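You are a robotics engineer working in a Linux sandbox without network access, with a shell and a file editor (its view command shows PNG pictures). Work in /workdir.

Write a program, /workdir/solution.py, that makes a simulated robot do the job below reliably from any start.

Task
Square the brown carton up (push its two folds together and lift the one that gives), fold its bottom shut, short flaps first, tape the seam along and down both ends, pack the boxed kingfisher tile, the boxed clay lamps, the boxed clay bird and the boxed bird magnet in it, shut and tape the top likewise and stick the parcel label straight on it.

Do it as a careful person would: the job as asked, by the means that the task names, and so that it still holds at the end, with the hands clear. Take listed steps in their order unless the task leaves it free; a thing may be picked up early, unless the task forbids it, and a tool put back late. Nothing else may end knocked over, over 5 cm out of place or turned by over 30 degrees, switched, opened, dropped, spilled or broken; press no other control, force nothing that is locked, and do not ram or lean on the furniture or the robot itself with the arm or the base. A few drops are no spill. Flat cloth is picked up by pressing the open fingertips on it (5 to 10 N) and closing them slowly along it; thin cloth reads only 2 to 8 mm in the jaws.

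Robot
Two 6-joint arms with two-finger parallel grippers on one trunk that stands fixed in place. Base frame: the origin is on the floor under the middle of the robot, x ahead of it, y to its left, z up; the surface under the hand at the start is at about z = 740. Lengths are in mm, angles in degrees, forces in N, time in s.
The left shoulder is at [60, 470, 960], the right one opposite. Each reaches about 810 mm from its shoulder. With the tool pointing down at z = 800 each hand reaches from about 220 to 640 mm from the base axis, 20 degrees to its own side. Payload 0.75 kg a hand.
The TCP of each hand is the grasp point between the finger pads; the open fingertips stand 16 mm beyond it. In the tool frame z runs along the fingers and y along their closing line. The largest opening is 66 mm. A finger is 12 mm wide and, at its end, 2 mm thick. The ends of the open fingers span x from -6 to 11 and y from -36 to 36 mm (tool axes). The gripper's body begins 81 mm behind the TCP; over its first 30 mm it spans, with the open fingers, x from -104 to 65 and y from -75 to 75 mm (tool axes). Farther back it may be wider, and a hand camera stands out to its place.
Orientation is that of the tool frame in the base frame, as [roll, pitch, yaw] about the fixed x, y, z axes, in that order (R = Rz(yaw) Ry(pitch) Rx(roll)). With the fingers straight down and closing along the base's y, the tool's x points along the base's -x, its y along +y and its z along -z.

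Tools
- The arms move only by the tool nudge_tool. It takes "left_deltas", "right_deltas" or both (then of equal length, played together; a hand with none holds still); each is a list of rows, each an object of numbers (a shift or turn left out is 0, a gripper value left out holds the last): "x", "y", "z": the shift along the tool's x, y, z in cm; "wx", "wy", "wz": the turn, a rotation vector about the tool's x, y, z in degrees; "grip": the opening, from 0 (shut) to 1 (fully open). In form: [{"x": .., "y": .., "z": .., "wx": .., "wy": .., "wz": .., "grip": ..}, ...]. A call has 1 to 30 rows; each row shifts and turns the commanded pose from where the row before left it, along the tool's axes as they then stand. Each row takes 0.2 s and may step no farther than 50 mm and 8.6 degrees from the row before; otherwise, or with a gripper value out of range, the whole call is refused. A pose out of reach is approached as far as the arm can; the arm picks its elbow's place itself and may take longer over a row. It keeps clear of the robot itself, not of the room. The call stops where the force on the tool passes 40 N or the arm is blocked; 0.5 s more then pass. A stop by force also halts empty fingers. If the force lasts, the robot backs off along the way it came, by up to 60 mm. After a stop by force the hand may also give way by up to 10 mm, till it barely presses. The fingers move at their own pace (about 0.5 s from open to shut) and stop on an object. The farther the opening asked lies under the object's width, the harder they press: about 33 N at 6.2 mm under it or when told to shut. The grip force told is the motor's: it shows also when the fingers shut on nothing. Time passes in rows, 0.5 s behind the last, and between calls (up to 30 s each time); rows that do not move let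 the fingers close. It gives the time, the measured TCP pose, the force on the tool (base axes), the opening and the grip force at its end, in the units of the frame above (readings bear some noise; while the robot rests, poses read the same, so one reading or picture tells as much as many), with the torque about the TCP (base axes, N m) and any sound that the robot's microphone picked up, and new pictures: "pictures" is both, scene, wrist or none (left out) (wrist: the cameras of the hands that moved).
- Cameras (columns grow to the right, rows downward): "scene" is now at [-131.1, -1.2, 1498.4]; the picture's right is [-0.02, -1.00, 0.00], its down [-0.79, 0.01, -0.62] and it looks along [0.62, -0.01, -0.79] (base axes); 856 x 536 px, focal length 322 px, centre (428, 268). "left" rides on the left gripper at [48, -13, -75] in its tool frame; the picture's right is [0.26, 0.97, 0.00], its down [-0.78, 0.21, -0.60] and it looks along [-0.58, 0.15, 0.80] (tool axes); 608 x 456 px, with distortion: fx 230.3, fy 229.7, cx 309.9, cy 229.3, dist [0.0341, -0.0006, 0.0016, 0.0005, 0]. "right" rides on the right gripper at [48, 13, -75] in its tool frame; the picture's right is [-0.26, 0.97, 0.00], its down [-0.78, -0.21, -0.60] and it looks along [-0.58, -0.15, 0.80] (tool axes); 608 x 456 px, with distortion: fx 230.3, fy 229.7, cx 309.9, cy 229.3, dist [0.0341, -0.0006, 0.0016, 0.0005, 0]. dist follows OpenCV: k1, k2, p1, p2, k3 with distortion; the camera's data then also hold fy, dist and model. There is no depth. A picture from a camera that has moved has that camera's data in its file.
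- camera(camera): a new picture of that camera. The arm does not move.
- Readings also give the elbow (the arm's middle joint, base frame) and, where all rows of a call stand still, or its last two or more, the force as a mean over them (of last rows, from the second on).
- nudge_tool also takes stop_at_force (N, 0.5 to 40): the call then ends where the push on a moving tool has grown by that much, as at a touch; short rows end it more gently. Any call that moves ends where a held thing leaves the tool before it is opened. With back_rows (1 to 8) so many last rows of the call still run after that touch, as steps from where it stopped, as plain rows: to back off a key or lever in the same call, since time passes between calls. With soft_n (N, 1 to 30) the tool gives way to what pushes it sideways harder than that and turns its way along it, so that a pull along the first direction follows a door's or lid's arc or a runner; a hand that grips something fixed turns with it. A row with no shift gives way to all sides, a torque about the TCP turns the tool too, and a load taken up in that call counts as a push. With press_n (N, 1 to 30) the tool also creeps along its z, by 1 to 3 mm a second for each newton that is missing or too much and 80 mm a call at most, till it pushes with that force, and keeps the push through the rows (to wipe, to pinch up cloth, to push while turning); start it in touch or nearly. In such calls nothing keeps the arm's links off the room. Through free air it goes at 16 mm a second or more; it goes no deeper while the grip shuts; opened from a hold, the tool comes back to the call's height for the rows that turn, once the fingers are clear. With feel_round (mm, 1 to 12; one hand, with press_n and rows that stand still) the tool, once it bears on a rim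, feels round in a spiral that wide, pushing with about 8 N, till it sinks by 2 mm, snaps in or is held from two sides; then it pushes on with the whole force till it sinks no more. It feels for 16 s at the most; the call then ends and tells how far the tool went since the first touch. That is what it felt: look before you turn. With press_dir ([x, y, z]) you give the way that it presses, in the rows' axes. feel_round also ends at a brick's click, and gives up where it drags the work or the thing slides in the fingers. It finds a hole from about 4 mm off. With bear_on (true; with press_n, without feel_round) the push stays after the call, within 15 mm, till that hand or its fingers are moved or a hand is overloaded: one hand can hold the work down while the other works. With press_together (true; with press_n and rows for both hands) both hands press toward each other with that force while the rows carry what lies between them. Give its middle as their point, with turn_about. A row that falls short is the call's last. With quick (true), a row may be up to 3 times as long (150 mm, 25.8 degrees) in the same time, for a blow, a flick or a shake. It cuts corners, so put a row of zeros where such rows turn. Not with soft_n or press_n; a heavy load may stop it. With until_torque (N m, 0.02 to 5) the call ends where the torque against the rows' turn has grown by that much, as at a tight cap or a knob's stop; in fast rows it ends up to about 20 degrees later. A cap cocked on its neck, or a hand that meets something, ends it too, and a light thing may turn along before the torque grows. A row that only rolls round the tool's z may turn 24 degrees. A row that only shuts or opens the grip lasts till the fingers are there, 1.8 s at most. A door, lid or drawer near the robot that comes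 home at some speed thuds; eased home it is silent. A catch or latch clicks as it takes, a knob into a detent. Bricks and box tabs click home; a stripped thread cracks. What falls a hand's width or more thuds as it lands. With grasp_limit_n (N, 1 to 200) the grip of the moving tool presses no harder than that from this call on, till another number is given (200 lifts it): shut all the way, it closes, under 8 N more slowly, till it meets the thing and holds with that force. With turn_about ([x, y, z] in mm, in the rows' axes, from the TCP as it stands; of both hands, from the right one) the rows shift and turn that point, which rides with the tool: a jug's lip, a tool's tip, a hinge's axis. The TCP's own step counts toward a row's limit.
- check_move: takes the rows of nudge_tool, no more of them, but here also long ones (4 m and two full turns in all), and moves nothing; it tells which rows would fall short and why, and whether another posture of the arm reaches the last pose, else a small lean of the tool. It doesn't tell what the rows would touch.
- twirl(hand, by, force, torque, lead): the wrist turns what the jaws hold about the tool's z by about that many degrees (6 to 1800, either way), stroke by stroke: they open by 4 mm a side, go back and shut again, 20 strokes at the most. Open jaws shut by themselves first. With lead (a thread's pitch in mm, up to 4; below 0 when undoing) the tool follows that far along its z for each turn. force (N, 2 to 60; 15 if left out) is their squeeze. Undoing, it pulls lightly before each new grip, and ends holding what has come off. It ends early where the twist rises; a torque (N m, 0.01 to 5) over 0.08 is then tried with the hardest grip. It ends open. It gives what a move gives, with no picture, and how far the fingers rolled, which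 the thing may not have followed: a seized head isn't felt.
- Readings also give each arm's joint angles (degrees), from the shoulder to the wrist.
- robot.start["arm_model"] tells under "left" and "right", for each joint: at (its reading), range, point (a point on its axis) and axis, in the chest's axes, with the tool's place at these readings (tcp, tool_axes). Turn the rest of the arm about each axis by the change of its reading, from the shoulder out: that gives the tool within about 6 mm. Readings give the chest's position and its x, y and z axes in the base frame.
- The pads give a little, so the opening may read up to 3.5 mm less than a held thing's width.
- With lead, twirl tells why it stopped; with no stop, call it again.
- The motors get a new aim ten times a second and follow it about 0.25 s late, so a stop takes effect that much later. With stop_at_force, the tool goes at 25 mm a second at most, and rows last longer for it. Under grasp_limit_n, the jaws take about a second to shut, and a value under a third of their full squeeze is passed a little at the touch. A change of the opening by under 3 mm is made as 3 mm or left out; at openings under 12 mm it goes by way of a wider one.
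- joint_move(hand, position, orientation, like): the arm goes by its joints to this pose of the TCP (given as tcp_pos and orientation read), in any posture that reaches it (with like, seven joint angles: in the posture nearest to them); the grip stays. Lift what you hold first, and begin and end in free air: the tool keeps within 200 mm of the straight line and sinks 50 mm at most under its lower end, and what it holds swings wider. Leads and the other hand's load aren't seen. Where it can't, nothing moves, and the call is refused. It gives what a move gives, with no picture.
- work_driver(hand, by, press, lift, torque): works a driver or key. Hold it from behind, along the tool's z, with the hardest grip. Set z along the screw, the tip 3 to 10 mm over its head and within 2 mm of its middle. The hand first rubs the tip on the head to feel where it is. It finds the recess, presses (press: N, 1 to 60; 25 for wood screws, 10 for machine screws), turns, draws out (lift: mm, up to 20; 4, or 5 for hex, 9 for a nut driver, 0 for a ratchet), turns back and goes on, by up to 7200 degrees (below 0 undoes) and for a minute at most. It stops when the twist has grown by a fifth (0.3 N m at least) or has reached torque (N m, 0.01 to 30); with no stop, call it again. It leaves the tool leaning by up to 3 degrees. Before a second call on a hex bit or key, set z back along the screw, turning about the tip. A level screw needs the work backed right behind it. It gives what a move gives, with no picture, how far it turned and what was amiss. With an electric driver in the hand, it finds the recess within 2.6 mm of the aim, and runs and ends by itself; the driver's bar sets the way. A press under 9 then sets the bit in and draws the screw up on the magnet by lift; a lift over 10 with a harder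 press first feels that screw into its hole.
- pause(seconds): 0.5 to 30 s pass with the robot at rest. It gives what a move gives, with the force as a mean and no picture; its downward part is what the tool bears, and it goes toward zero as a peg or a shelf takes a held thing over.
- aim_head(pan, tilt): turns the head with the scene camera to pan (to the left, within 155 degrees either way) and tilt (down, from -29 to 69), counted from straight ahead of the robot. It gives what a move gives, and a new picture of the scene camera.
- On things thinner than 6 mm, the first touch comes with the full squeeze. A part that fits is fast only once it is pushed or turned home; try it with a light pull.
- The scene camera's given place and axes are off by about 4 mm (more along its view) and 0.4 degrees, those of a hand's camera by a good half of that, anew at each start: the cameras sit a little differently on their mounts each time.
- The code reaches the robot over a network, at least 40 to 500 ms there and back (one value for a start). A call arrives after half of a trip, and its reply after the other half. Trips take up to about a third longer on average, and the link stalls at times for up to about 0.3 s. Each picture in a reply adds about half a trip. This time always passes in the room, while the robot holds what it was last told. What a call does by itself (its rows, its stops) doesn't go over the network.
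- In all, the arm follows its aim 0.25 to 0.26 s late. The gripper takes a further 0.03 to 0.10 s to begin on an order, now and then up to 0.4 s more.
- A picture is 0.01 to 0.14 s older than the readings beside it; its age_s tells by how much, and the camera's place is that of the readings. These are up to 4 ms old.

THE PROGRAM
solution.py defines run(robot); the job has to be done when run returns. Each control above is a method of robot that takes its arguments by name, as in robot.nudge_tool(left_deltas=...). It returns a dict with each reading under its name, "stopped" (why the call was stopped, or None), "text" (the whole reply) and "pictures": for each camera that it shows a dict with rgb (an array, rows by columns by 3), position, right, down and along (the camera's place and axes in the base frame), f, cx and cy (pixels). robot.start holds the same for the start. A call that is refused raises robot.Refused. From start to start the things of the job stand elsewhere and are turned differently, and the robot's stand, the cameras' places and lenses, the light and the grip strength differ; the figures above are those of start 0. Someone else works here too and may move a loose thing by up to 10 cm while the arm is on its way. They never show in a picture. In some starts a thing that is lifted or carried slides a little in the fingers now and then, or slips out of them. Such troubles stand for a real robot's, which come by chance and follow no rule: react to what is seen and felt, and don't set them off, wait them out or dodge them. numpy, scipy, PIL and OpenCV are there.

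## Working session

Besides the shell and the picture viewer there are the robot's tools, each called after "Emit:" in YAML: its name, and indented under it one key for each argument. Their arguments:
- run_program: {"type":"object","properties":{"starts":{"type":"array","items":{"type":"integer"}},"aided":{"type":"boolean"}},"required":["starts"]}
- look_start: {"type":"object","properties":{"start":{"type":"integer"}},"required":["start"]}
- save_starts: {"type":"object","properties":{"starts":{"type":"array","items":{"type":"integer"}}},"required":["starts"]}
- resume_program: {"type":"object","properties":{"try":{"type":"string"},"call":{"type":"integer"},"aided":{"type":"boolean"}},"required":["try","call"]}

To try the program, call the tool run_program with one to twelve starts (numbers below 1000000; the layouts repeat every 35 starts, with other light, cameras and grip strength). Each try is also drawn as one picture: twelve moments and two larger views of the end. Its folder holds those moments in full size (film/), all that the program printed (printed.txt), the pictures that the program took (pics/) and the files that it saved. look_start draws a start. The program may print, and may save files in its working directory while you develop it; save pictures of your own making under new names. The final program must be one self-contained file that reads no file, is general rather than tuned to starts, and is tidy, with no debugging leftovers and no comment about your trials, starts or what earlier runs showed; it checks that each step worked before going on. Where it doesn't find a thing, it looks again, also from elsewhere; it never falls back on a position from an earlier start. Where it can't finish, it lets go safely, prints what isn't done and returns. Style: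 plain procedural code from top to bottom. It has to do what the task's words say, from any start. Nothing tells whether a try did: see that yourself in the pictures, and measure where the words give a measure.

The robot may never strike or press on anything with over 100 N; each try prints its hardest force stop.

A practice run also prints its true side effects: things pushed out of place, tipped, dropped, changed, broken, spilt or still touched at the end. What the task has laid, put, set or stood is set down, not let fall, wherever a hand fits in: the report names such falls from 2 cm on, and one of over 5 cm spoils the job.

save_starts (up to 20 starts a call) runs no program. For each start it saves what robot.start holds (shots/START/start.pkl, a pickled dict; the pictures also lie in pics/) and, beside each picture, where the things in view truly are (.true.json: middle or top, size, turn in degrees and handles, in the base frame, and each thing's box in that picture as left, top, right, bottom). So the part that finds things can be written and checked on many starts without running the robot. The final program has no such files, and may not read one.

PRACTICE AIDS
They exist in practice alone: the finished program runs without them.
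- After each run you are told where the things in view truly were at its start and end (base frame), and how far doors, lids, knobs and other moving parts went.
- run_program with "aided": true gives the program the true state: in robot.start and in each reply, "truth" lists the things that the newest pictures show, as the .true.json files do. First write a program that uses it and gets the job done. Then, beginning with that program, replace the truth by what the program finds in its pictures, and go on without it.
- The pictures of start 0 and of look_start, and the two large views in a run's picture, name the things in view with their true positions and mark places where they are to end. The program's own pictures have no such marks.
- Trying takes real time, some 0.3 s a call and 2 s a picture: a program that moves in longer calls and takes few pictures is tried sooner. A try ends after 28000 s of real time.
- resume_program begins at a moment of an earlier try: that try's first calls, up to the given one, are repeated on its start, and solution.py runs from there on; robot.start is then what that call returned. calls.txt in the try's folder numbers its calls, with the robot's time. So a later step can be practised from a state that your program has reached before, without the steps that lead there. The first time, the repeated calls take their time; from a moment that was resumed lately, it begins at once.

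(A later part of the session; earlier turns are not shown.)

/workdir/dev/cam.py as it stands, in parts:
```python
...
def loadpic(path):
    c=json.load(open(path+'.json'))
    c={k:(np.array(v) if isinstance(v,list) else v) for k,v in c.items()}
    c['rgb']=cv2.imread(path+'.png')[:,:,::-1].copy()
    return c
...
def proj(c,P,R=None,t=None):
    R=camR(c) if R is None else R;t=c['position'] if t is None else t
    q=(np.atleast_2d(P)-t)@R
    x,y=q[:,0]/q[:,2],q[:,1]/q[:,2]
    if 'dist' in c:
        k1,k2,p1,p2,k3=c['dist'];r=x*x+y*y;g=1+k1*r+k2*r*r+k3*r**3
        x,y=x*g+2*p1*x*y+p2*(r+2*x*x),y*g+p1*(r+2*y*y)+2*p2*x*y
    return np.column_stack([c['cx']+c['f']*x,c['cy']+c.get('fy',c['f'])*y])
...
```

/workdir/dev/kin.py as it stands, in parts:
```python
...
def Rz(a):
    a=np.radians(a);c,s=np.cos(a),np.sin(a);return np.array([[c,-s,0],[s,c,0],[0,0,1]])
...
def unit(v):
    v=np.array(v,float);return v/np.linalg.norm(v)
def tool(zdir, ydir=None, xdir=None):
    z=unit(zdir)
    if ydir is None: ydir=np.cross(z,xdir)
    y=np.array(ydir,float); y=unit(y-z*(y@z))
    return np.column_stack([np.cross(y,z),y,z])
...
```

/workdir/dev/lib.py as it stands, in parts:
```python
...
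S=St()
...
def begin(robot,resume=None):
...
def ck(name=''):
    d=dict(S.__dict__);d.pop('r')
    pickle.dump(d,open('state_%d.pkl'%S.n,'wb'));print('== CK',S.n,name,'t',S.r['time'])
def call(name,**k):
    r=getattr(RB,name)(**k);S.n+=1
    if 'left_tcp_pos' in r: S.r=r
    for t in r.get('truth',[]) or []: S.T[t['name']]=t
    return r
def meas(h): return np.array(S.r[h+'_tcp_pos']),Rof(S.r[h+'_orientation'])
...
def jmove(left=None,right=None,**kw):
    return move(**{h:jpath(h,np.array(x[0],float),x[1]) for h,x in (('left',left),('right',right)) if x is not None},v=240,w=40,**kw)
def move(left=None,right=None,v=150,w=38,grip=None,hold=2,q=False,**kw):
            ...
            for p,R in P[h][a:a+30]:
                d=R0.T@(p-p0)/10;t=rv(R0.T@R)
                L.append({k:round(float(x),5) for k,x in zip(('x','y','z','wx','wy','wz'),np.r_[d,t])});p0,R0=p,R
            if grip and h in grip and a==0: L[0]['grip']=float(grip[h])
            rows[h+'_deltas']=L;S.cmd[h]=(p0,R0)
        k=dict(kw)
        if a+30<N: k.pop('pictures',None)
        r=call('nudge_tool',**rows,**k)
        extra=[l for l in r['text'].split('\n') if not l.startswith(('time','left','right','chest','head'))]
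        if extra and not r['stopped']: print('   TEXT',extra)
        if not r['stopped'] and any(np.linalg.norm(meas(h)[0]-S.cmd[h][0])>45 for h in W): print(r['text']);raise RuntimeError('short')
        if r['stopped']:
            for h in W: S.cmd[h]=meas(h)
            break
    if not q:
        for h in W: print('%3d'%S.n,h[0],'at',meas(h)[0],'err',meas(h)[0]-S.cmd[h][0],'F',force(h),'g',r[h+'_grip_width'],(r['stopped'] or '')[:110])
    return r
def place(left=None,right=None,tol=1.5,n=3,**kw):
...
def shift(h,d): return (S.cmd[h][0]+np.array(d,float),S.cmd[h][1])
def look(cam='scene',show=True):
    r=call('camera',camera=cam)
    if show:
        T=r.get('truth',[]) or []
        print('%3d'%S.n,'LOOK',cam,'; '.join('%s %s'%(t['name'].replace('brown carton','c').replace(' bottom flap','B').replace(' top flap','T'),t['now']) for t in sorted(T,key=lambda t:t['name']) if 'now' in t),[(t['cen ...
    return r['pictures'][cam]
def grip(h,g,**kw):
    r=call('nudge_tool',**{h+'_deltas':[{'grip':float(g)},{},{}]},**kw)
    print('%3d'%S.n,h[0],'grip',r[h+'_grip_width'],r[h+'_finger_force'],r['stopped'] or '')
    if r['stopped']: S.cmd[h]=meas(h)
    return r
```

Emit:
run_program:
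  starts: [1]
  aided: true

```text
start 1: the program ran to its end; ended at 34 s after 25 calls; force stops 0; side effects: sh carton left is still touched; picture: runs/006_start1/film.png
truly, at the start (base frame, mm): brown carton middle [426.0, 110.0, 742.0], turned -88.0 degrees; boxed kingfisher tile middle [507.0, 516.0, 765.0], turned 157.0 degrees; brown carton inside top [382.0, 109.0, 818.0], turned -88.0 degrees; boxed clay lamps middle [310.0, 370.0, 767.0], turned 96.0 degrees; boxed clay bird middle [347.0, 485.0, 770.0], turned -3.0 degrees; boxed bird magnet middle [396.0, 339.0, 763.0], turned 55.0 degrees; parcel label middle [429.0, -378.0, 827.0], turned -92.0 degrees; brown carton back bottom flap middle [343.0, -43.0, 751.0], turned to 0.0 degrees (shut 90.0, open 0.0); brown carton back wall middle [432.0, -40.0, 751.0], turned to 178.0 degrees (shut 90.0, open 0.0); brown carton front bottom flap middle [338.0, 107.0, 742.0], turned to 0.0 degrees (shut 90.0, open 0.0); brown carton left bottom flap middle [340.0, 137.0, 748.0], turned to 0.0 degrees (shut 90.0, open 0.0); brown carton left wall middle [425.0, 140.0, 748.0], turned to 2.0 degrees (shut 90.0, open 0.0); brown carton back top flap middle [521.0, -36.0, 751.0], turned to 0.0 degrees (shut 90.0, open 0.0); brown carton front top flap middle [515.0, 114.0, 742.0], turned to 0.0 degrees (shut 90.0, open 0.0); brown carton left top flap middle [510.0, 144.0, 748.0], turned to 0.0 degrees (shut 90.0, open 0.0); order ware board middle [430.0, 384.0, 746.0], turned -88.0 degrees
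truly, at the end (base frame, mm): brown carton middle [427.0, 104.0, 742.0], turned -88.0 degrees; boxed kingfisher tile middle [507.0, 516.0, 765.0], turned 157.0 degrees; brown carton inside top [382.0, 102.0, 818.0], turned -88.0 degrees; boxed clay lamps middle [310.0, 370.0, 767.0], turned 96.0 degrees; boxed clay bird middle [347.0, 485.0, 770.0], turned -3.0 degrees; boxed bird magnet middle [396.0, 339.0, 763.0], turned 55.0 degrees; parcel label middle [429.0, -378.0, 827.0], turned -92.0 degrees; brown carton right wall middle [434.0, -77.0, 744.0], turned to 2.0 degrees (shut 90.0, open 0.0); brown carton back wall middle [433.0, -46.0, 751.0], turned to 178.0 degrees (shut 90.0, open 0.0); brown carton left wall middle [426.0, 134.0, 748.0], turned to 2.0 degrees (shut 90.0, open 0.0); brown carton right top flap middle [519.0, -73.0, 744.0], turned to -0.0 degrees (shut 90.0, open 0.0); brown carton back bottom flap middle [344.0, -50.0, 751.0], turned to 0.0 degrees (shut 90.0, open 0.0); brown carton left bottom flap middle [341.0, 130.0, 748.0], turned to 0.0 degrees (shut 90.0, open 0.0); brown carton left top flap middle [510.0, 137.0, 748.0], turned to 0.0 degrees (shut 90.0, open 0.0); brown carton back top flap middle [522.0, -43.0, 751.0], turned to 0.0 degrees (shut 90.0, open 0.0); blue tape gun middle [427.0, -248.0, 781.0], turned -1.0 degrees
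truly, parts that move: brown carton back bottom flap turns from 90 (shut) to 0 (open) degrees: 0 at the start, 0 to 0 on the way, 0 at the end; brown carton back wall turns from 90 (shut) to 0 (open) degrees: 178 at the start, 178 to 178 on the way, 178 at the end; brown carton front bottom flap turns from 90 (shut) to 0 (open) degrees: 0 at the start, 0 to 0 on the way, 0 at the end; brown carton left bottom flap turns from 90 (shut) to 0 (open) degrees: 0 at the start, 0 to 0 on the way, 0 at the end; brown carton left wall turns from 90 (shut) to 0 (open) degrees: 2 at the start, 2 to 2 on the way, 2 at the end; brown carton back top flap turns from 90 (shut) to 0 (open) degrees: 0 at the start, 0 to 0 on the way, 0 at the end; brown carton front top flap turns from 90 (shut) to 0 (open) degrees: 0 at the start, 0 to 0 on the way, 0 at the end; brown carton left top flap turns from 90 (shut) to 0 (open) degrees: 0 at the start, 0 to 0 on the way, 0 at the end
-0.   1.3  3.5] F [-1.6 -0.1  0.3] 
  7 LOOK scene c backB 0.0; c backT 0.0; c back wall 178.0; c frontB 0.0; c frontT 0.0; c leftB 0.0; c leftT 0.0; c left wall 2.0 [([426.0, 110.0, 742.0], -88.0, 0)]
  8 l at [419.1 228.7 757.3] err [0. 0. 0.] F [-2.3  0.9  0.6] g 66.0 stopped in row 7 (left hand): the force on the tool changed by as much as was asked; the commanded pose now li
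  9 r at [ 433.4 -155.5  774.2] err [0. 0. 0.] F [0.  1.9 2.8] g 66.0 stopped in row 5 (right hand): the force on the tool changed by as much as was asked; the commanded pose now l
== CK 11 down t 15.3
 12 l at [418.9 227.6 757.8] err [-0.3  0.9  0.5] F [-3.6  1.9  0.6] g 66.0 
 12 r at [ 433.2 -153.4  776.9] err [ 0.  -3.9  2.7] F [-3.1 -2.4  0. ] g 66.0 
 13 l at [418.3 225.7 757.9] err [-0.9  1.   0.6] F [-2.6  1.7  0.4] g 66.0 
 13 r at [ 434.7 -146.9  781.2] err [ 1.7 -3.4  7. ] F [-4.5 -2.8  0.9] g 66.0 
 14 l at [418.9 224.1 758.5] err [-0.4  1.4  1.2] F [-3.6  2.   0.7] g 66.0 
 14 r at [ 434.4 -140.2  781.5] err [ 1.6 -2.7  7.3] F [-4.3 -3.3  1.3] g 66.0 
 15 l at [420.  222.3 759.7] err [0.6 1.6 2.4] F [-4.7  2.5  1. ] g 66.0 
 15 r at [ 434.2 -134.6  780.9] err [ 1.6 -3.1  6.7] F [-4.4 -3.4  1.4] g 66.0 
 16 l at [419.3 220.5 760. ] err [-0.1  1.8  2.7] F [-3.2  3.1  1.9] g 66.0 
 16 r at [ 434.4 -128.7  781.2] err [ 2.  -3.2  7. ] F [-4.1 -3.6  2. ] g 66.0 
 17 l at [420.3 218.3 760.6] err [0.8 1.6 3.3] F [-4.3  2.5  2.1] g 66.0 
 17 r at [ 434.  -123.1  781.1] err [ 1.9 -3.6  6.9] F [-5.1 -3.4  1.7] g 66.0 
 18 l at [420.2 215.9 761.1] err [0.6 1.2 3.8] F [-4.1  2.2  1.1] g 66.0 
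 18 r at [ 433.9 -116.9  781. ] err [ 2.  -3.4  6.8] F [-4.  -3.5  1.2] g 66.0 
 19 l at [420.6 213.5 761.3] err [0.9 0.8 4. ] F [-5.1  3.2  2.3] g 66.0 
 19 r at [ 434.1 -111.1  780.7] err [ 2.4 -3.6  6.5] F [-3.9 -3.3  0.8] g 66.0 
 20 LOOK scene c backB 0.0; c backT 0.0; c back wall 178.0; c leftB 0.0; c leftT 0.0; c left wall 2.0; c rightB -0.0; c right wall 2.0 [([427.0, 104.0, 742.0], -88.0, 0)]
 21 r at [ 431.1 -110.9  781.8] err [-0.6 -5.4 -2.4] F [-2.3 -1.6 -1.1] g 66.0 
 22 r at [ 429.3 -110.8  783.7] err [ -2.3  -7.3 -10.5] F [-1.2 -1.3 -1.3] g 66.0 
 23 r at [ 427.8 -109.5  788.5] err [ -3.7  -8.  -15.7] F [ 0.2  0.8 -2.6] g 66.0 
 24 r at [ 427.9 -107.4  798. ] err [ -3.5  -7.9 -16.2] F [ 0.  -0.3 -1.7] g 66.0 
 25 LOOK scene c backB 0.0; c backT 0.0; c back wall 178.0; c leftB 0.0; c leftT 0.0; c left wall 2.0; c rightB -0.0; c right wall 2.0 [([427.0, 104.0, 742.0], -88.0, 0)]
```

```bash
cd /workdir; python3 -c "
import cv2,numpy as np,glob
d='runs/006_start1/pics/'
fs=sorted(glob.glob(d+'*.png'));print(fs)
L=[cv2.imread(f)[::-1,::-1] for f in fs if 'scene' not in f and '000' not in f]
Sx=[cv2.resize(cv2.imread(f)[150:378,260:564],None,fx=2,fy=2,interpolation=cv2.INTER_CUBIC) for f in fs if 'scene' in f][2:4]
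cv2.imwrite('tmp/a.png',np.vstack([np.hstack(L),np.hstack(Sx)]))
"; sed -i 's/\[:110\]/[-130:]/g' dev/lib.py
```

```text
['runs/006_start1/pics/000_left.png', 'runs/006_start1/pics/000_right.png', 'runs/006_start1/pics/000_scene.png', 'runs/006_start1/pics/001_scene.png', 'runs/006_start1/pics/008_scene.png', 'runs/006_start1/pics/011_left.png', 'runs/006_start1/pics/012_right.png', 'runs/006_start1/pics/023_scene.png', 'runs/006_start1/pics/029_scene.png']
```

View /workdir/tmp/a.png

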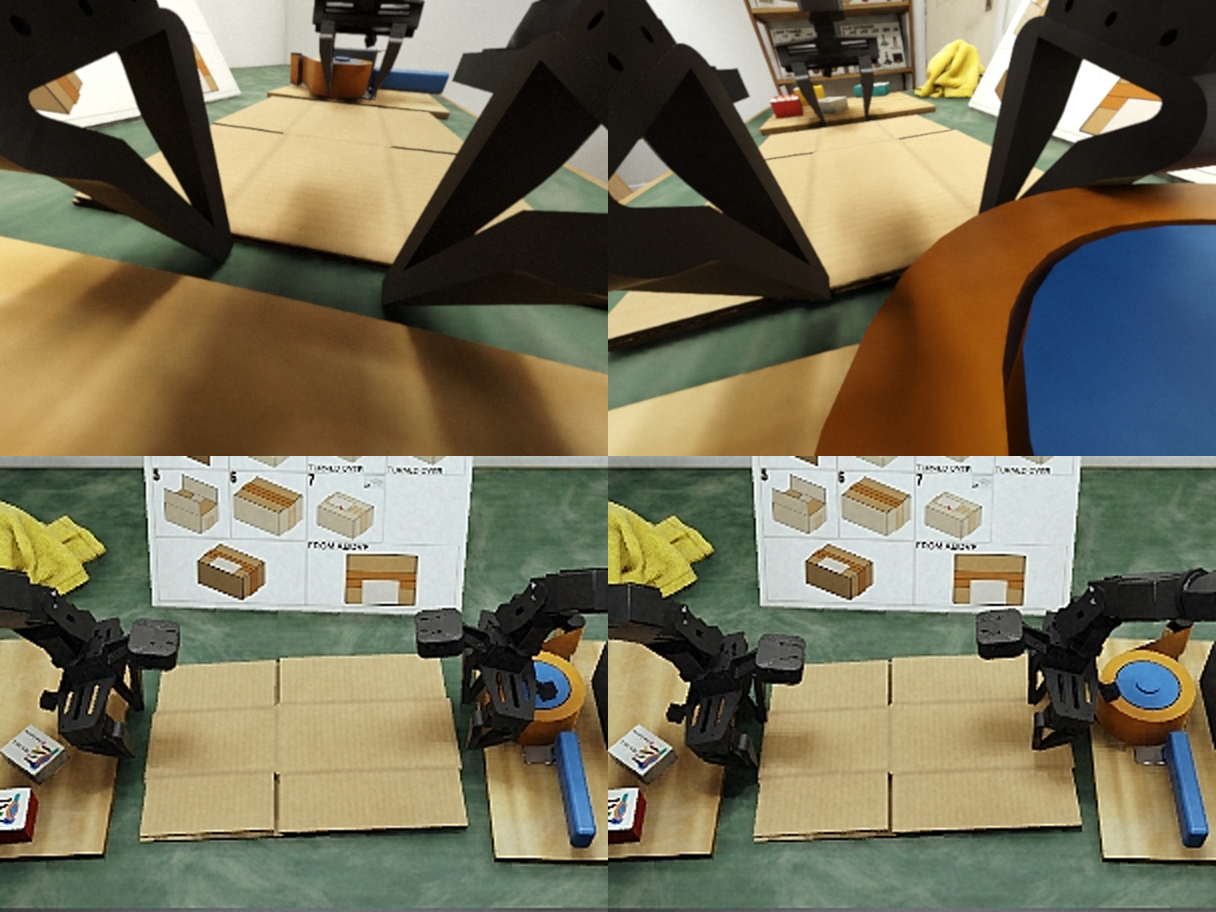

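```bash
cd /workdir; cat > solution.py <<'EOF'
import sys; sys.path.insert(0,'/workdir/dev')
from lib import *
def run(robot):
    begin(robot)
    jmove(right=([330,-350,1100],tool(-Z,Y)))
    r=call('aim_head',pan=0,tilt=20)
    P=np.array([200,-40,1380.]);c=r['pictures']['scene'];d=unit(P-c['position']);d[1]=0;d=unit(d)
    out=[]
    for xd,g in ((d,1),(np.cross(d,-Y),1),(d,0)):
        R=tool(-Y,xdir=xd)
        jmove(left=(P,R),grip={'left':g});place(left=(P,R))
        out.append((look('scene',False),meas('left')))
    pickle.dump(out,open('port.pkl','wb'))
    jmove(left=([380,100,1000],tool(-Z,Y)))
    place(left=([270,100,780],tool(-Z,Y)))
    r=move(left=shift('left',-Z*50),v=25,stop_at_force=5);print(r['text'])
    for i in range(8): move(left=shift('left',-Z*3),v=25)
    for i in range(8): move(left=shift('left',Z*4),v=25)
EOF
```

```text
(no output)
```

Emit:
run_program:
  starts: [1]

```text
start 1: the program ran to its end; ended at 61 s after 36 calls; force stops 1, the hardest at 43 N; side effects: none; picture: runs/007_start1/film.png
truly, at the start (base frame, mm): brown carton middle [426.0, 110.0, 742.0], turned -88.0 degrees; boxed kingfisher tile middle [507.0, 516.0, 765.0], turned 157.0 degrees; brown carton inside top [382.0, 109.0, 818.0], turned -88.0 degrees; boxed clay lamps middle [310.0, 370.0, 767.0], turned 96.0 degrees; boxed clay bird middle [347.0, 485.0, 770.0], turned -3.0 degrees; boxed bird magnet middle [396.0, 339.0, 763.0], turned 55.0 degrees; parcel label middle [429.0, -378.0, 827.0], turned -92.0 degrees; brown carton back bottom flap middle [343.0, -43.0, 751.0], turned to 0.0 degrees (shut 90.0, open 0.0); brown carton back wall middle [432.0, -40.0, 751.0], turned to 178.0 degrees (shut 90.0, open 0.0);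 brown carton front bottom flap middle [338.0, 107.0, 742.0], turned to 0.0 degrees (shut 90.0, open 0.0); brown carton left bottom flap middle [340.0, 137.0, 748.0], turned to 0.0 degrees (shut 90.0, open 0.0); brown carton left wall middle [425.0, 140.0, 748.0], turned to 2.0 degrees (shut 90.0, open 0.0); brown carton back top flap middle [521.0, -36.0, 751.0], turned to 0.0 degrees (shut 90.0, open 0.0); brown carton front top flap middle [515.0, 114.0, 742.0], turned to 0.0 degrees (shut 90.0, open 0.0); brown carton left top flap middle [510.0, 144.0, 748.0], turned to 0.0 degrees (shut 90.0, open 0.0); order ware board middle [430.0, 384.0, 746.0], turned -88.0 degrees
truly, at the end (base frame, mm): brown carton middle [426.0, 110.0, 742.0], turned -88.0 degrees; boxed kingfisher tile middle [507.0, 516.0, 765.0], turned 157.0 degrees; brown carton inside top [382.0, 109.0, 818.0], turned -88.0 degrees; boxed clay lamps middle [310.0, 370.0, 767.0], turned 96.0 degrees; boxed clay bird middle [347.0, 485.0, 770.0], turned -3.0 degrees; boxed bird magnet middle [396.0, 339.0, 763.0], turned 55.0 degrees; parcel label middle [429.0, -378.0, 827.0], turned -92.0 degrees; brown carton front bottom flap middle [338.0, 107.0, 742.0], turned to 0.0 degrees (shut 90.0, open 0.0); brown carton left bottom flap middle [340.0, 137.0, 748.0], turned to 0.0 degrees (shut 90.0, open 0.0); brown carton left wall middle [425.0, 140.0, 748.0], turned to 2.0 degrees (shut 90.0, open 0.0); brown carton back bottom flap middle [343.0, -43.0, 751.0], turned to 0.0 degrees (shut 90.0, open 0.0); brown carton right bottom flap middle [348.0, -73.0, 744.0], turned to -0.0 degrees (shut 90.0, open 0.0); brown carton back wall middle [432.0, -40.0, 751.0], turned to 178.0 degrees (shut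 90.0, open 0.0); brown carton right wall middle [433.0, -70.0, 744.0], turned to 2.0 degrees (shut 90.0, open 0.0); brown carton left top flap middle [510.0, 144.0, 748.0], turned to 0.0 degrees (shut 90.0, open 0.0); brown carton front top flap middle [515.0, 114.0, 742.0], turned to 0.0 degrees (shut 90.0, open 0.0)
truly, parts that move: brown carton back bottom flap turns from 90 (shut) to 0 (open) degrees: 0 at the start, 0 to 0 on the way, 0 at the end; brown carton back wall turns from 90 (shut) to 0 (open) degrees: 178 at the start, 178 to 178 on the way, 178 at the end; brown carton front bottom flap turns from 90 (shut) to 0 (open) degrees: 0 at the start, 0 to 0 on the way, 0 at the end; brown carton left bottom flap turns from 90 (shut) to 0 (open) degrees: 0 at the start, 0 to 0 on the way, 0 at the end; brown carton left wall turns from 90 (shut) to 0 (open) degrees: 2 at the start, 2 to 2 on the way, 2 at the end; brown carton back top flap turns from 90 (shut) to 0 (open) degrees: 0 at the start, 0 to 0 on the way, 0 at the end; brown carton front top flap turns from 90 (shut) to 0 (open) degrees: 0 at the start, 0 to 0 on the way, 0 at the end; brown carton left top flap turns from 90 (shut) to 0 (open) degrees: 0 at the start, 0 to 0 on the way, 0 at the end
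.0, 102.2, -0.2, 43.5, 60.4]
left_elbow: [167.9, 278.9, 1173.0]
right_tcp_pos: [328.2, -351.1, 1097.2]
right_orientation: [179.3, -0.1, -180.0]
right_contact_force: [1.6, 0.9, 0.8]
right_moment: [-0.1, 0.1, 0.02]
right_grip_width: 66.0
right_finger_force: 0.2
right_joint angles: [23.3, -12.3, 0.0, 96.3, 0.8, 95.8, 23.4]
right_elbow: [54.9, -472.1, 1266.0]
left joints allow a turn about the tool's z of: [230.0, -110.0]
chest position: [0.1, -0.1, 959.9]
chest axes: [[1.0, 0.0, 0.0], [0.0, 1.0, 0.0], [0.0, 0.0, 1.0]]
head pan, tilt: [0.1, 20.1]
stopped in row 7 (left hand): the force on the tool changed by as much as was asked; the commanded pose now lies on the row's line, as far along as the tool got
 21 l at [269.5 100.7 755.7] err [ 0.3 -0.4  3.1] F [0.3 0.7 1.9] g 0.0 
 22 l at [269.6 100.6 755.6] err [ 0.4 -0.5  6. ] F [-3.4  5.9  7.4] g 0.0 
 23 l at [269.7 100.3 755.3] err [ 0.5 -0.8  8.7] F [-4.2  8.5 15.9] g 0.0 
 24 l at [269.8 100.2 755.3] err [ 0.6 -0.9 11.7] F [-5.3  9.7 22.3] g 0.0 
 25 l at [269.8 100.2 755.3] err [ 0.6 -0.9 14.7] F [-7.5 13.3 29.4] g 0.0 
 26 l at [269.9 100.2 755.3] err [ 0.7 -0.9 17.7] F [-9.1 15.5 35.8] g 0.0 
 27 l at [269.6 100.3 755.4] err [0. 0. 0.] F [-0.9 -0.5  1.5] g 0.0  the force on the tool passed its limit at 43 N (the readings are from after the stop); the commanded pose is now the measured one
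   TEXT ['stops so far: 1, the hardest at 43 N']
 28 l at [269.8  99.9 755.3] err [ 0.2 -0.4  2.9] F [-0.2  0.7  4.8] g 0.2 
   TEXT ['stops so far: 1, the hardest at 43 N']
 29 l at [269.8 100.  755.4] err [ 0.2 -0.3 -1. ] F [ 0.3 -0.4 -0.1] g 0.0 
   TEXT ['stops so far: 1, the hardest at 43 N']
 30 l at [268.8 102.1 755.6] err [-0.8  1.8 -4.8] F [ 0.2  0.3 -1.4] g 0.0 
   TEXT ['stops so far: 1, the hardest at 43 N']
 31 l at [268.2 103.3 755.7] err [-1.4  3.  -8.7] F [ 0.4 -1.9 -3.2] g 0.0 
   TEXT ['stops so far: 1, the hardest at 43 N']
 32 l at [267.6 104.  757.5] err [ -2.    3.7 -10.9] F [ 1.4 -2.6 -4.3] g 0.0 
   TEXT ['stops so far: 1, the hardest at 43 N']
 33 l at [267.8 103.4 762.6] err [-1.8  3.1 -9.8] F [ 0.7 -2.1 -2.4] g 0.0 
   TEXT ['stops so far: 1, the hardest at 43 N']
 34 l at [267.4 104.7 765.3] err [ -2.2   4.4 -11.1] F [ 0.5 -1.2 -3.1] g 0.0 
   TEXT ['stops so far: 1, the hardest at 43 N']
 35 l at [267.3 104.5 769.9] err [ -2.3   4.2 -10.5] F [ 0.6 -2.3 -1.5] g 0.0 
   TEXT ['stops so far: 1, the hardest at 43 N']
 36 l at [267.4 104.4 773.7] err [ -2.2   4.1 -10.7] F [ 0.5 -0.9 -3. ] g 0.0
```

```bash
cd /workdir; cat > tmp/t.py <<'EOF'
import sys;sys.path.insert(0,'dev')
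from cam import *
import pickle,glob
out=pickle.load(open(sorted(glob.glob('runs/*/port.pkl'))[-1],'rb'))
ims=[];k=2.6
for i,(c,(p,R)) in enumerate(out):
    zz,ww=np.meshgrid(np.arange(-200,40,1/k),np.arange(-115,115,1/k))
    ax=R[:,0] if i==1 else R[:,1]
    P=p+zz[...,None]*R[:,2]+ww[...,None]*ax
    uv=proj(c,P.reshape(-1,3)).reshape(zz.shape+(2,)).astype(np.float32)
    im=cv2.remap(c['rgb'][:,:,::-1].copy(),uv[...,0],uv[...,1],cv2.INTER_CUBIC);im=(255*(im/255.)**.5).astype('uint8')
    for z in range(-200,40,20): cv2.line(im,(int((z+200)*k),0),(int((z+200)*k),999),(255,128,0),1);cv2.putText(im,str(z),(int((z+200)*k),12),0,.4,(0,0,255))
    for w in range(-100,115,20): cv2.line(im,(0,int((w+115)*k)),(999,int((w+115)*k)),(255,128,0),1);cv2.putText(im,str(w),(0,int((w+115)*k)),0,.4,(0,0,255))
    ims.append(im)
cv2.imwrite('tmp/a.png',np.hstack(ims))
EOF
python3 tmp/t.py
```

```text
(no output)
```

View /workdir/tmp/a.png

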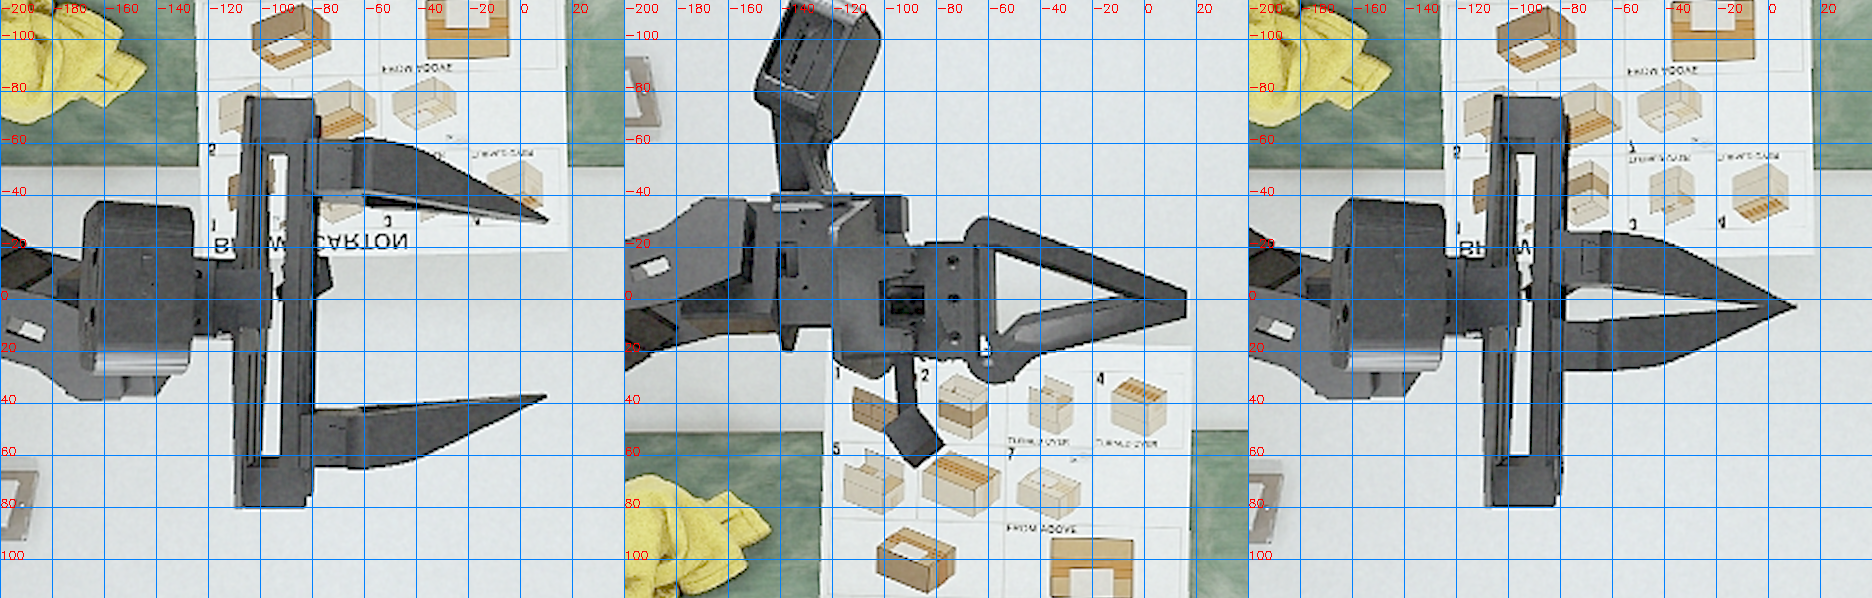

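```bash
cd /workdir
cat > tmp/t.py <<'EOF'
import sys;sys.path.insert(0,'dev')
from cam import *
G=np.array([465,-324,0.]);RG=Rz(-3)
def orth(c,z,u0,u1,v0,v1,k):
    vv,uu=np.meshgrid(np.arange(v1,v0,-1/k),np.arange(u1,u0,-1/k))
    P=G+np.stack([uu,vv,uu*0+z],-1)@RG.T
    uv=proj(c,P.reshape(-1,3)).reshape(uu.shape+(2,)).astype(np.float32)
    im=cv2.remap(c['rgb'][:,:,::-1].copy(),uv[...,0],uv[...,1],cv2.INTER_CUBIC);im=(255*(im/255.)**.7).astype('uint8')
    st=20 if k<5 else 10
    for u in range(u0,u1,st): cv2.line(im,(0,int((u1-u)*k)),(999,int((u1-u)*k)),(255,128,0),1);cv2.putText(im,str(u),(0,int((u1-u)*k)),0,.4,(0,0,255))
    for v in range(v0,v1,st): cv2.line(im,(int((v1-v)*k),0),(int((v1-v)*k),1999),(255,128,0),1);cv2.putText(im,str(v),(int((v1-v)*k),12),0,.4,(0,0,255))
    return im
a=orth(loadpic('runs/003_start5/pics/008_right'),805,-180,180,-80,80,2.5)
b=orth(loadpic('runs/003_start5/pics/014_scene'),805,-180,180,-80,80,2.5)
c=loadpic('runs/004_start5/pics/006_right')
d=np.vstack([orth(c,810,100,175,-60,30,6),orth(c,805,100,175,-60,30,6)])
c=loadpic('runs/004_start5/pics/022_right')
e=np.vstack([orth(c,810,100,175,-60,30,6),orth(c,805,100,175,-60,30,6)])
cv2.imwrite('tmp/a.png',np.hstack([a,b,d,e]))
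EOF
python3 tmp/t.py
```

```text
(no output)
```

View /workdir/tmp/a.png

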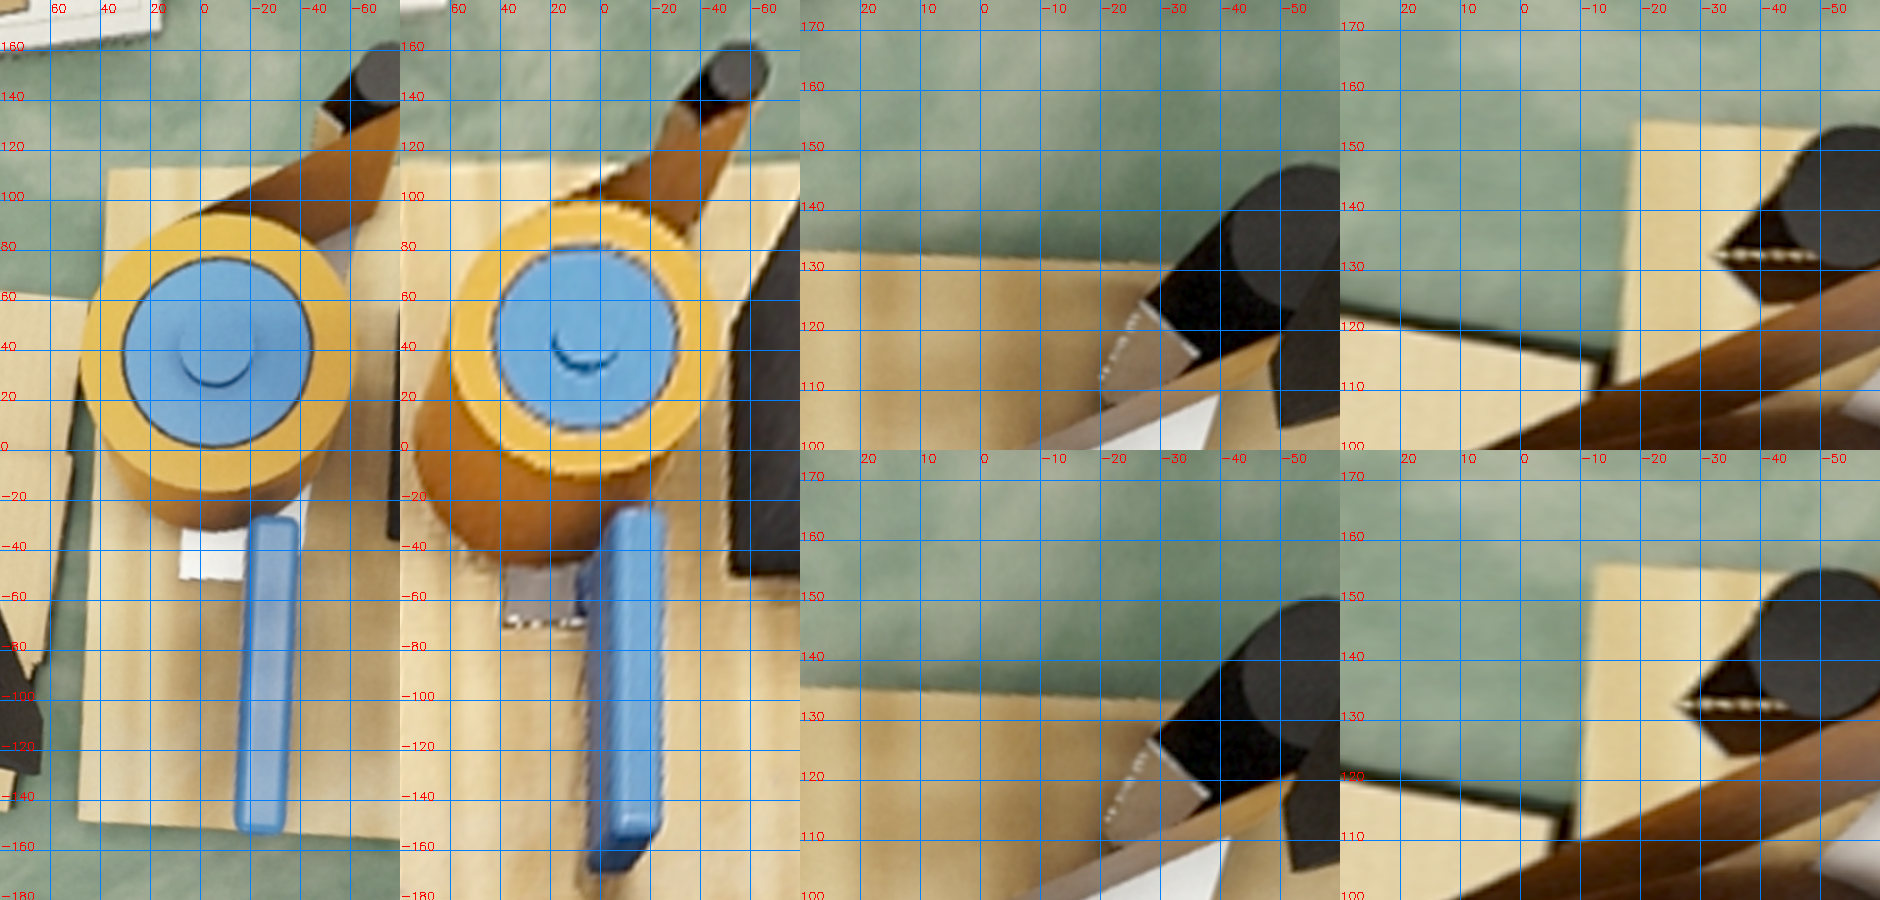

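```bash
cd /workdir
sed -i "s/startswith(('time','left','right','chest','head'))/startswith(('time','left','right','chest','head','stops so'))/" dev/lib.py
cat > solution.py <<'EOF'
import sys; sys.path.insert(0,'/workdir/dev')
from lib import *
def run(robot):
    begin(robot)
    call('aim_head',pan=0,tilt=45)
    G=np.array([427,-245,775.]);RG=Rz(-2)
    g=G+RG@[-52,-17,0];R=tool(-Z,RG[:,1])
    jmove(right=(g+Z*100,R),left=([470,180,850],tool([0,-.3,-1],X)),grip={'left':0})
    place(right=(g+Z*50,R))
    place(right=(g,R),v=60)
    look('right',False)
    grip('right',0)
    look('right',False)
    move(right=shift('right',Z*80),v=60)
    r=call('pause',seconds=1);print(r['right_contact_force'],r['right_moment'])
    look('right',False);look();print(S.T['blue tape gun'])
    move(right=shift('right',Z*120),v=100)
    ck('lifted')
    tip=np.array([-193.5,-33.5,-6])
    t=Rz(30)@X;d=Rz(120)@X
    Rg=tool(t,xdir=Z)
    P0=np.array([470,-50,762.])
    jmove(right=(P0+Z*70-Rg@tip,Rg))
    place(right=(P0+Z*30-Rg@tip,Rg))
    r=call('pause',seconds=1);print(r['right_contact_force'],r['right_moment'])
    look('right',False);look();print(S.T['blue tape gun'])
    place(left=([470,180,785],tool([0,-.3,-1],X)))
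    move(left=shift('left',-Z*40),v=25,stop_at_force=6)
    move(left=shift('left',-Z*9),v=25)
    move(right=shift('right',-Z*60),v=25,stop_at_force=5)
    ck('touch')
    move(right=shift('right',-Z*10),v=25)
    look('right',False);look('left',False)
    for i in range(8):
        r=move(right=shift('right',d*15),v=40);print(r['right_moment'],eul(meas('right')[1]))
    look('right',False);look('left',False);look();print(S.T['blue tape gun'])
    ck('rolled')
    move(right=shift('right',Z*50),v=40)
    look('right',False);look('left',False);look();print(S.T['blue tape gun'])
    print([t for t in S.T.values() if 'tape' in t['name']])
EOF
```

```text
(no output)
```

Emit:
run_program:
  starts: [1]
  aided: true

```text
start 1: the program ran to its end; ended at 64 s after 48 calls; force stops 0; side effects: sh gun is still touched; picture: runs/008_start1/film.png
truly, at the start (base frame, mm): brown carton middle [426.0, 110.0, 742.0], turned -88.0 degrees; boxed kingfisher tile middle [507.0, 516.0, 765.0], turned 157.0 degrees; brown carton inside top [382.0, 109.0, 818.0], turned -88.0 degrees; boxed clay lamps middle [310.0, 370.0, 767.0], turned 96.0 degrees; boxed clay bird middle [347.0, 485.0, 770.0], turned -3.0 degrees; boxed bird magnet middle [396.0, 339.0, 763.0], turned 55.0 degrees; parcel label middle [429.0, -378.0, 827.0], turned -92.0 degrees; brown carton back bottom flap middle [343.0, -43.0, 751.0], turned to 0.0 degrees (shut 90.0, open 0.0); brown carton back wall middle [432.0, -40.0, 751.0], turned to 178.0 degrees (shut 90.0, open 0.0); brown carton front bottom flap middle [338.0, 107.0, 742.0], turned to 0.0 degrees (shut 90.0, open 0.0); brown carton left bottom flap middle [340.0, 137.0, 748.0], turned to 0.0 degrees (shut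 90.0, open 0.0); brown carton left wall middle [425.0, 140.0, 748.0], turned to 2.0 degrees (shut 90.0, open 0.0); brown carton back top flap middle [521.0, -36.0, 751.0], turned to 0.0 degrees (shut 90.0, open 0.0); brown carton front top flap middle [515.0, 114.0, 742.0], turned to 0.0 degrees (shut 90.0, open 0.0); brown carton left top flap middle [510.0, 144.0, 748.0], turned to 0.0 degrees (shut 90.0, open 0.0); order ware board middle [430.0, 384.0, 746.0], turned -88.0 degrees
truly, at the end (base frame, mm): brown carton middle [428.0, 109.0, 742.0], turned -88.0 degrees; boxed kingfisher tile middle [507.0, 516.0, 765.0], turned 157.0 degrees; brown carton inside top [383.0, 108.0, 819.0], turned -88.0 degrees; boxed clay lamps middle [310.0, 370.0, 767.0], turned 96.0 degrees; boxed clay bird middle [347.0, 485.0, 770.0], turned -3.0 degrees; boxed bird magnet middle [396.0, 339.0, 763.0], turned 55.0 degrees; parcel label middle [429.0, -378.0, 827.0], turned -92.0 degrees; brown carton left top flap middle [512.0, 142.0, 748.0], turned to 0.4 degrees (shut 90.0, open 0.0); brown carton left wall middle [427.0, 139.0, 748.0], turned to 2.0 degrees (shut 90.0, open 0.0); brown carton front top flap middle [517.0, 112.0, 742.0], turned to -0.0 degrees (shut 90.0, open 0.0); blue tape gun middle [462.0, 24.0, 895.0], turned 31.0 degrees; brown carton left bottom flap middle [342.0, 137.0, 748.0], turned to 0.0 degrees (shut 90.0, open 0.0); brown carton front bottom flap middle [339.0, 106.0, 742.0], turned to 0.0 degrees (shut 90.0, open 0.0); brown carton back wall middle [433.0, -41.0, 751.0], turned to 178.0 degrees (shut 90.0, open 0.0); order ware board middle [430.0, 384.0, 746.0], turned -88.0 degrees; brown carton back top flap middle [521.0, -38.0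, 751.0], turned to 0.5 degrees (shut 90.0, open 0.0)
truly, parts that move: brown carton back bottom flap turns from 90 (shut) to 0 (open) degrees: 0 at the start, 0 to 0 on the way, 0 at the end; brown carton back wall turns from 90 (shut) to 0 (open) degrees: 178 at the start, 178 to 178 on the way, 178 at the end; brown carton front bottom flap turns from 90 (shut) to 0 (open) degrees: 0 at the start, 0 to 0 on the way, 0 at the end; brown carton left bottom flap turns from 90 (shut) to 0 (open) degrees: 0 at the start, 0 to 0 on the way, 0 at the end; brown carton left wall turns from 90 (shut) to 0 (open) degrees: 2 at the start, 2 to 2 on the way, 2 at the end; brown carton back top flap turns from 90 (shut) to 0 (open) degrees: 0 at the start, 0 to 0.6 on the way, 0.5 at the end; brown carton front top flap turns from 90 (shut) to 0 (open) degrees: 0 at the start, 0 to 0 on the way, -0 at the end; brown carton left top flap turns from 90 (shut) to 0 (open) degrees: 0 at the start, 0 to 0.4 on the way, 0.4 at the end
[-2.   4.2 -2.5] F [-3.6  2.8  0.7] 
 28 l at [470.9 178.  765.5] err [0. 0. 0.] F [1.5 0.1 2. ] g 0.0 the force on the tool changed by as much as was asked; the commanded pose now lies on the row's line, as far along as the tool got
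 29 l at [471.9 177.5 765.5] err [ 1.  -0.5  9. ] F [-0.7  1.5  4.3] g 0.0 
 30 r at [493.7 -78.1 939.7] err [0. 0. 0.] F [ 1.  -0.5  0. ] g 21.8 the force on the tool changed by as much as was asked; the commanded pose now lies on the row's line, as far along as the tool got
== CK 30 touch t 46.8
 31 r at [493.4 -77.5 939. ] err [-0.3  0.6  9.3] F [-0.2 -2.   1.6] g 21.8 
 34 r at [486.4 -64.9 939.5] err [0.2 0.2 9.8] F [-3.5 -2.4  2.2] g 21.8 
[0.27, -0.13, -0.01] [-71.1 -89.1 -79.3]
 35 r at [478.4 -52.7 939.7] err [-0.3 -0.6 10. ] F [-2.5 -4.2  2.2] g 21.8 
[0.26, -0.16, 0.0] [-69.4 -89.1 -81. ]
 36 r at [471.  -40.7 939.7] err [-0.2 -1.6 10. ] F [-2.1 -3.1  1. ] g 21.8 
[0.29, -0.13, -0.02] [-69.6 -89.1 -80.8]
 37 r at [463.2 -26.2 939.7] err [-0.5 -0.1 10. ] F [-2.6 -3.5  1.9] g 21.8 
[0.31, -0.16, -0.03] [-65.1 -89.1 -85.2]
 38 r at [455.8 -14.2 939.8] err [-0.4 -1.1 10.1] F [-3.5 -5.3  3.5] g 21.8 
[0.16, -0.13, -0.02] [-52.7 -89.3 -97.7]
 39 r at [447.6  -0.7 939.2] err [-1.1 -0.5  9.5] F [-2.3 -3.9  2.2] g 21.8 
[0.35, -0.18, 0.03] [-63.2 -88.9 -87.1]
 40 r at [440.7  12.1 939.1] err [-0.5 -0.7  9.4] F [-2.1 -4.   1.3] g 21.8 
[0.36, -0.24, -0.05] [-59.  -89.  -91.4]
 41 r at [433.7  24.7 938.7] err [ 0.  -1.1  9. ] F [-1.8 -5.9  1.3] g 21.8 
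[0.32, -0.21, -0.03] [-57.6 -89.1 -92.7]
 44 LOOK scene c backT 0.5; c back wall 178.0; c frontB 0.0; c frontT -0.0; c leftB 0.0; c leftT 0.4; c left wall 2.0 [([428.0, 109.0, 742.0], -88.0, 0)]
{'name': 'blue tape gun', 'centre': [466.0, 24.0, 883.0], 'size': [307.0, 125.0, 58.0], 'yaw': 33.0, 'tilt': 127, 'foot_top_z': [739.0, 1026.0], 'handles': [[411.0, 9.0, 959.0]]}
== CK 44 rolled t 60.5
 45 r at [431.8  26.9 951.2] err [ -1.9   1.1 -28.5] F [ 2.9  4.3 -7.3] g 21.8 
 48 LOOK scene c backT 0.5; c back wall 178.0; c frontB 0.0; c frontT -0.0; c leftB 0.0; c leftT 0.4; c left wall 2.0 [([428.0, 109.0, 742.0], -88.0, 0)]
{'name': 'blue tape gun', 'centre': [462.0, 24.0, 894.0], 'size': [307.0, 125.0, 58.0], 'yaw': 31.0, 'tilt': 123, 'foot_top_z': [749.0, 1040.0], 'handles': [[410.0, 13.0, 973.0]]}
[{'name': 'blue tape gun', 'centre': [462.0, 24.0, 894.0], 'size': [307.0, 125.0, 58.0], 'yaw': 31.0, 'tilt': 123, 'foot_top_z': [749.0, 1040.0], 'handles': [[410.0, 13.0, 973.0]]}]
```

```bash
cd /workdir; cut -c1-260 runs/008*/printed.txt | head -24; python3 dev/sheet.py 008 't.' 4 0.75; python3 - <<'EOF'
import cv2,glob,numpy as np
a=cv2.imread('/workdir/tmp/a.png')
fs=sorted(glob.glob('/workdir/runs/008*/pics/*scene.png'))[2:]
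b=np.hstack([cv2.resize(cv2.imread(f)[120:420,280:680],(456,342)) for f in fs])
cv2.imwrite('/workdir/tmp/a.png',np.vstack([a,b]))
EOF
```

```text
  2 l at [467.7 185.  849.5] err [-2.3  5.  -0.5] F [-5.1  1.9  0.7] g 0.0 
  2 r at [ 373.4 -259.7  869.6] err [-1.   0.5 -5.4] F [ 3.7  3.4 -1.4] g 66.0 
  4 r placed [ 374.9 -258.9  825.3] off [0.5 1.3 0.3] err [2.9 3.8 8.2] F [1.3 0.6 2.7] 
  6 r placed [ 374.  -259.5  774.1] off [-0.4  0.7 -0.9] err [2.4 4.5 5.6] F [-0.9 -0.8  1.4] 
  8 r grip 21.8 32.7 
 10 r at [ 365.3 -267.   836.1] err [ -6.3  -3.  -12.4] F [-0.3 -0.3 -6.3] g 21.8 
[0.4, 0.1, -6.7] [-0.08, 0.09, 0.02]
 13 LOOK scene c frontB 0.0; c frontT 0.0; c leftB 0.0; c leftT 0.0; c left wall 2.0; c rightB -0.0 [([426.0, 110.0, 742.0], -88.0, 0)]
{'name': 'blue tape gun', 'centre': [421.0, -252.0, 825.0], 'size': [307.0, 125.0, 58.0], 'yaw': -5.0, 'tilt': 19, 'foot_top_z': [746.0, 903.0], 'handles': [[332.0, -262.0, 855.0]]}
 14 r at [ 367.4 -266.9  953. ] err [ -4.2  -2.9 -15.5] F [ 1.6  1.1 -7. ] g 21.8 
== CK 14 lifted t 20.1
 16 r at [ 491.6  -78.8 1027.7] err [-0.3 -2.8  2.2] F [ 0.4 -0.2 -2.5] g 21.8 
 20 r placed [491.9 -76.7 981.7] off [-0.  -0.7 -3.8] err [-2.4 -1.5 -5.9] F [-2.8 -2.7 -3.1] 
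[-2.8, -1.5, -2.8] [0.03, 0.13, -0.09]
 23 LOOK scene c backT 0.0; c back wall 178.0; c frontB 0.0; c frontT 0.0; c leftB 0.0; c leftT 0.0; c left wall 2.0 [([426.0, 110.0, 742.0], -88.0, 0)]
{'name': 'blue tape gun', 'centre': [525.0, -79.0, 926.0], 'size': [307.0, 125.0, 58.0], 'yaw': 32.0, 'tilt': 125, 'foot_top_z': [782.0, 1070.0], 'handles': [[470.0, -93.0, 1003.0]]}
 27 l placed [468.2 180.2 782.7] off [-1.8  0.2 -2.3] err [-2.   4.2 -2.5] F [-3.6  2.8  0.7] 
 28 l at [470.9 178.  765.5] err [0. 0. 0.] F [1.5 0.1 2. ] g 0.0 the force on the tool changed by as much as was asked; the commanded pose now lies on the row's line, as far along as the tool got
 29 l at [471.9 177.5 765.5] err [ 1.  -0.5  9. ] F [-0.7  1.5  4.3] g 0.0 
 30 r at [493.7 -78.1 939.7] err [0. 0. 0.] F [ 1.  -0.5  0. ] g 21.8 the force on the tool changed by as much as was asked; the commanded pose now lies on the row's line, as far along as the tool got
== CK 30 touch t 46.8
 31 r at [493.4 -77.5 939. ] err [-0.3  0.6  9.3] F [-0.2 -2.   1.6] g 21.8 
 34 r at [486.4 -64.9 939.5] err [0.2 0.2 9.8] F [-3.5 -2.4  2.2] g 21.8 
[0.27, -0.13, -0.01] [-71.1 -89.1 -79.3]Traceback (most recent call last):
  File "/workdir/dev/sheet.py", line 18, in <module>
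    H=max(i.shape[0] for i in ims);W=max(i.shape[1] for i in ims)
ValueError: max() iterable argument is empty
Traceback (most recent call last):
  File "<stdin>", line 5, in <module>
ValueError: all the input array dimensions except for the concatenation axis must match exactly, but along dimension 1, the array at index 0 has size 1880 and the array at index 1 has size 1824
```

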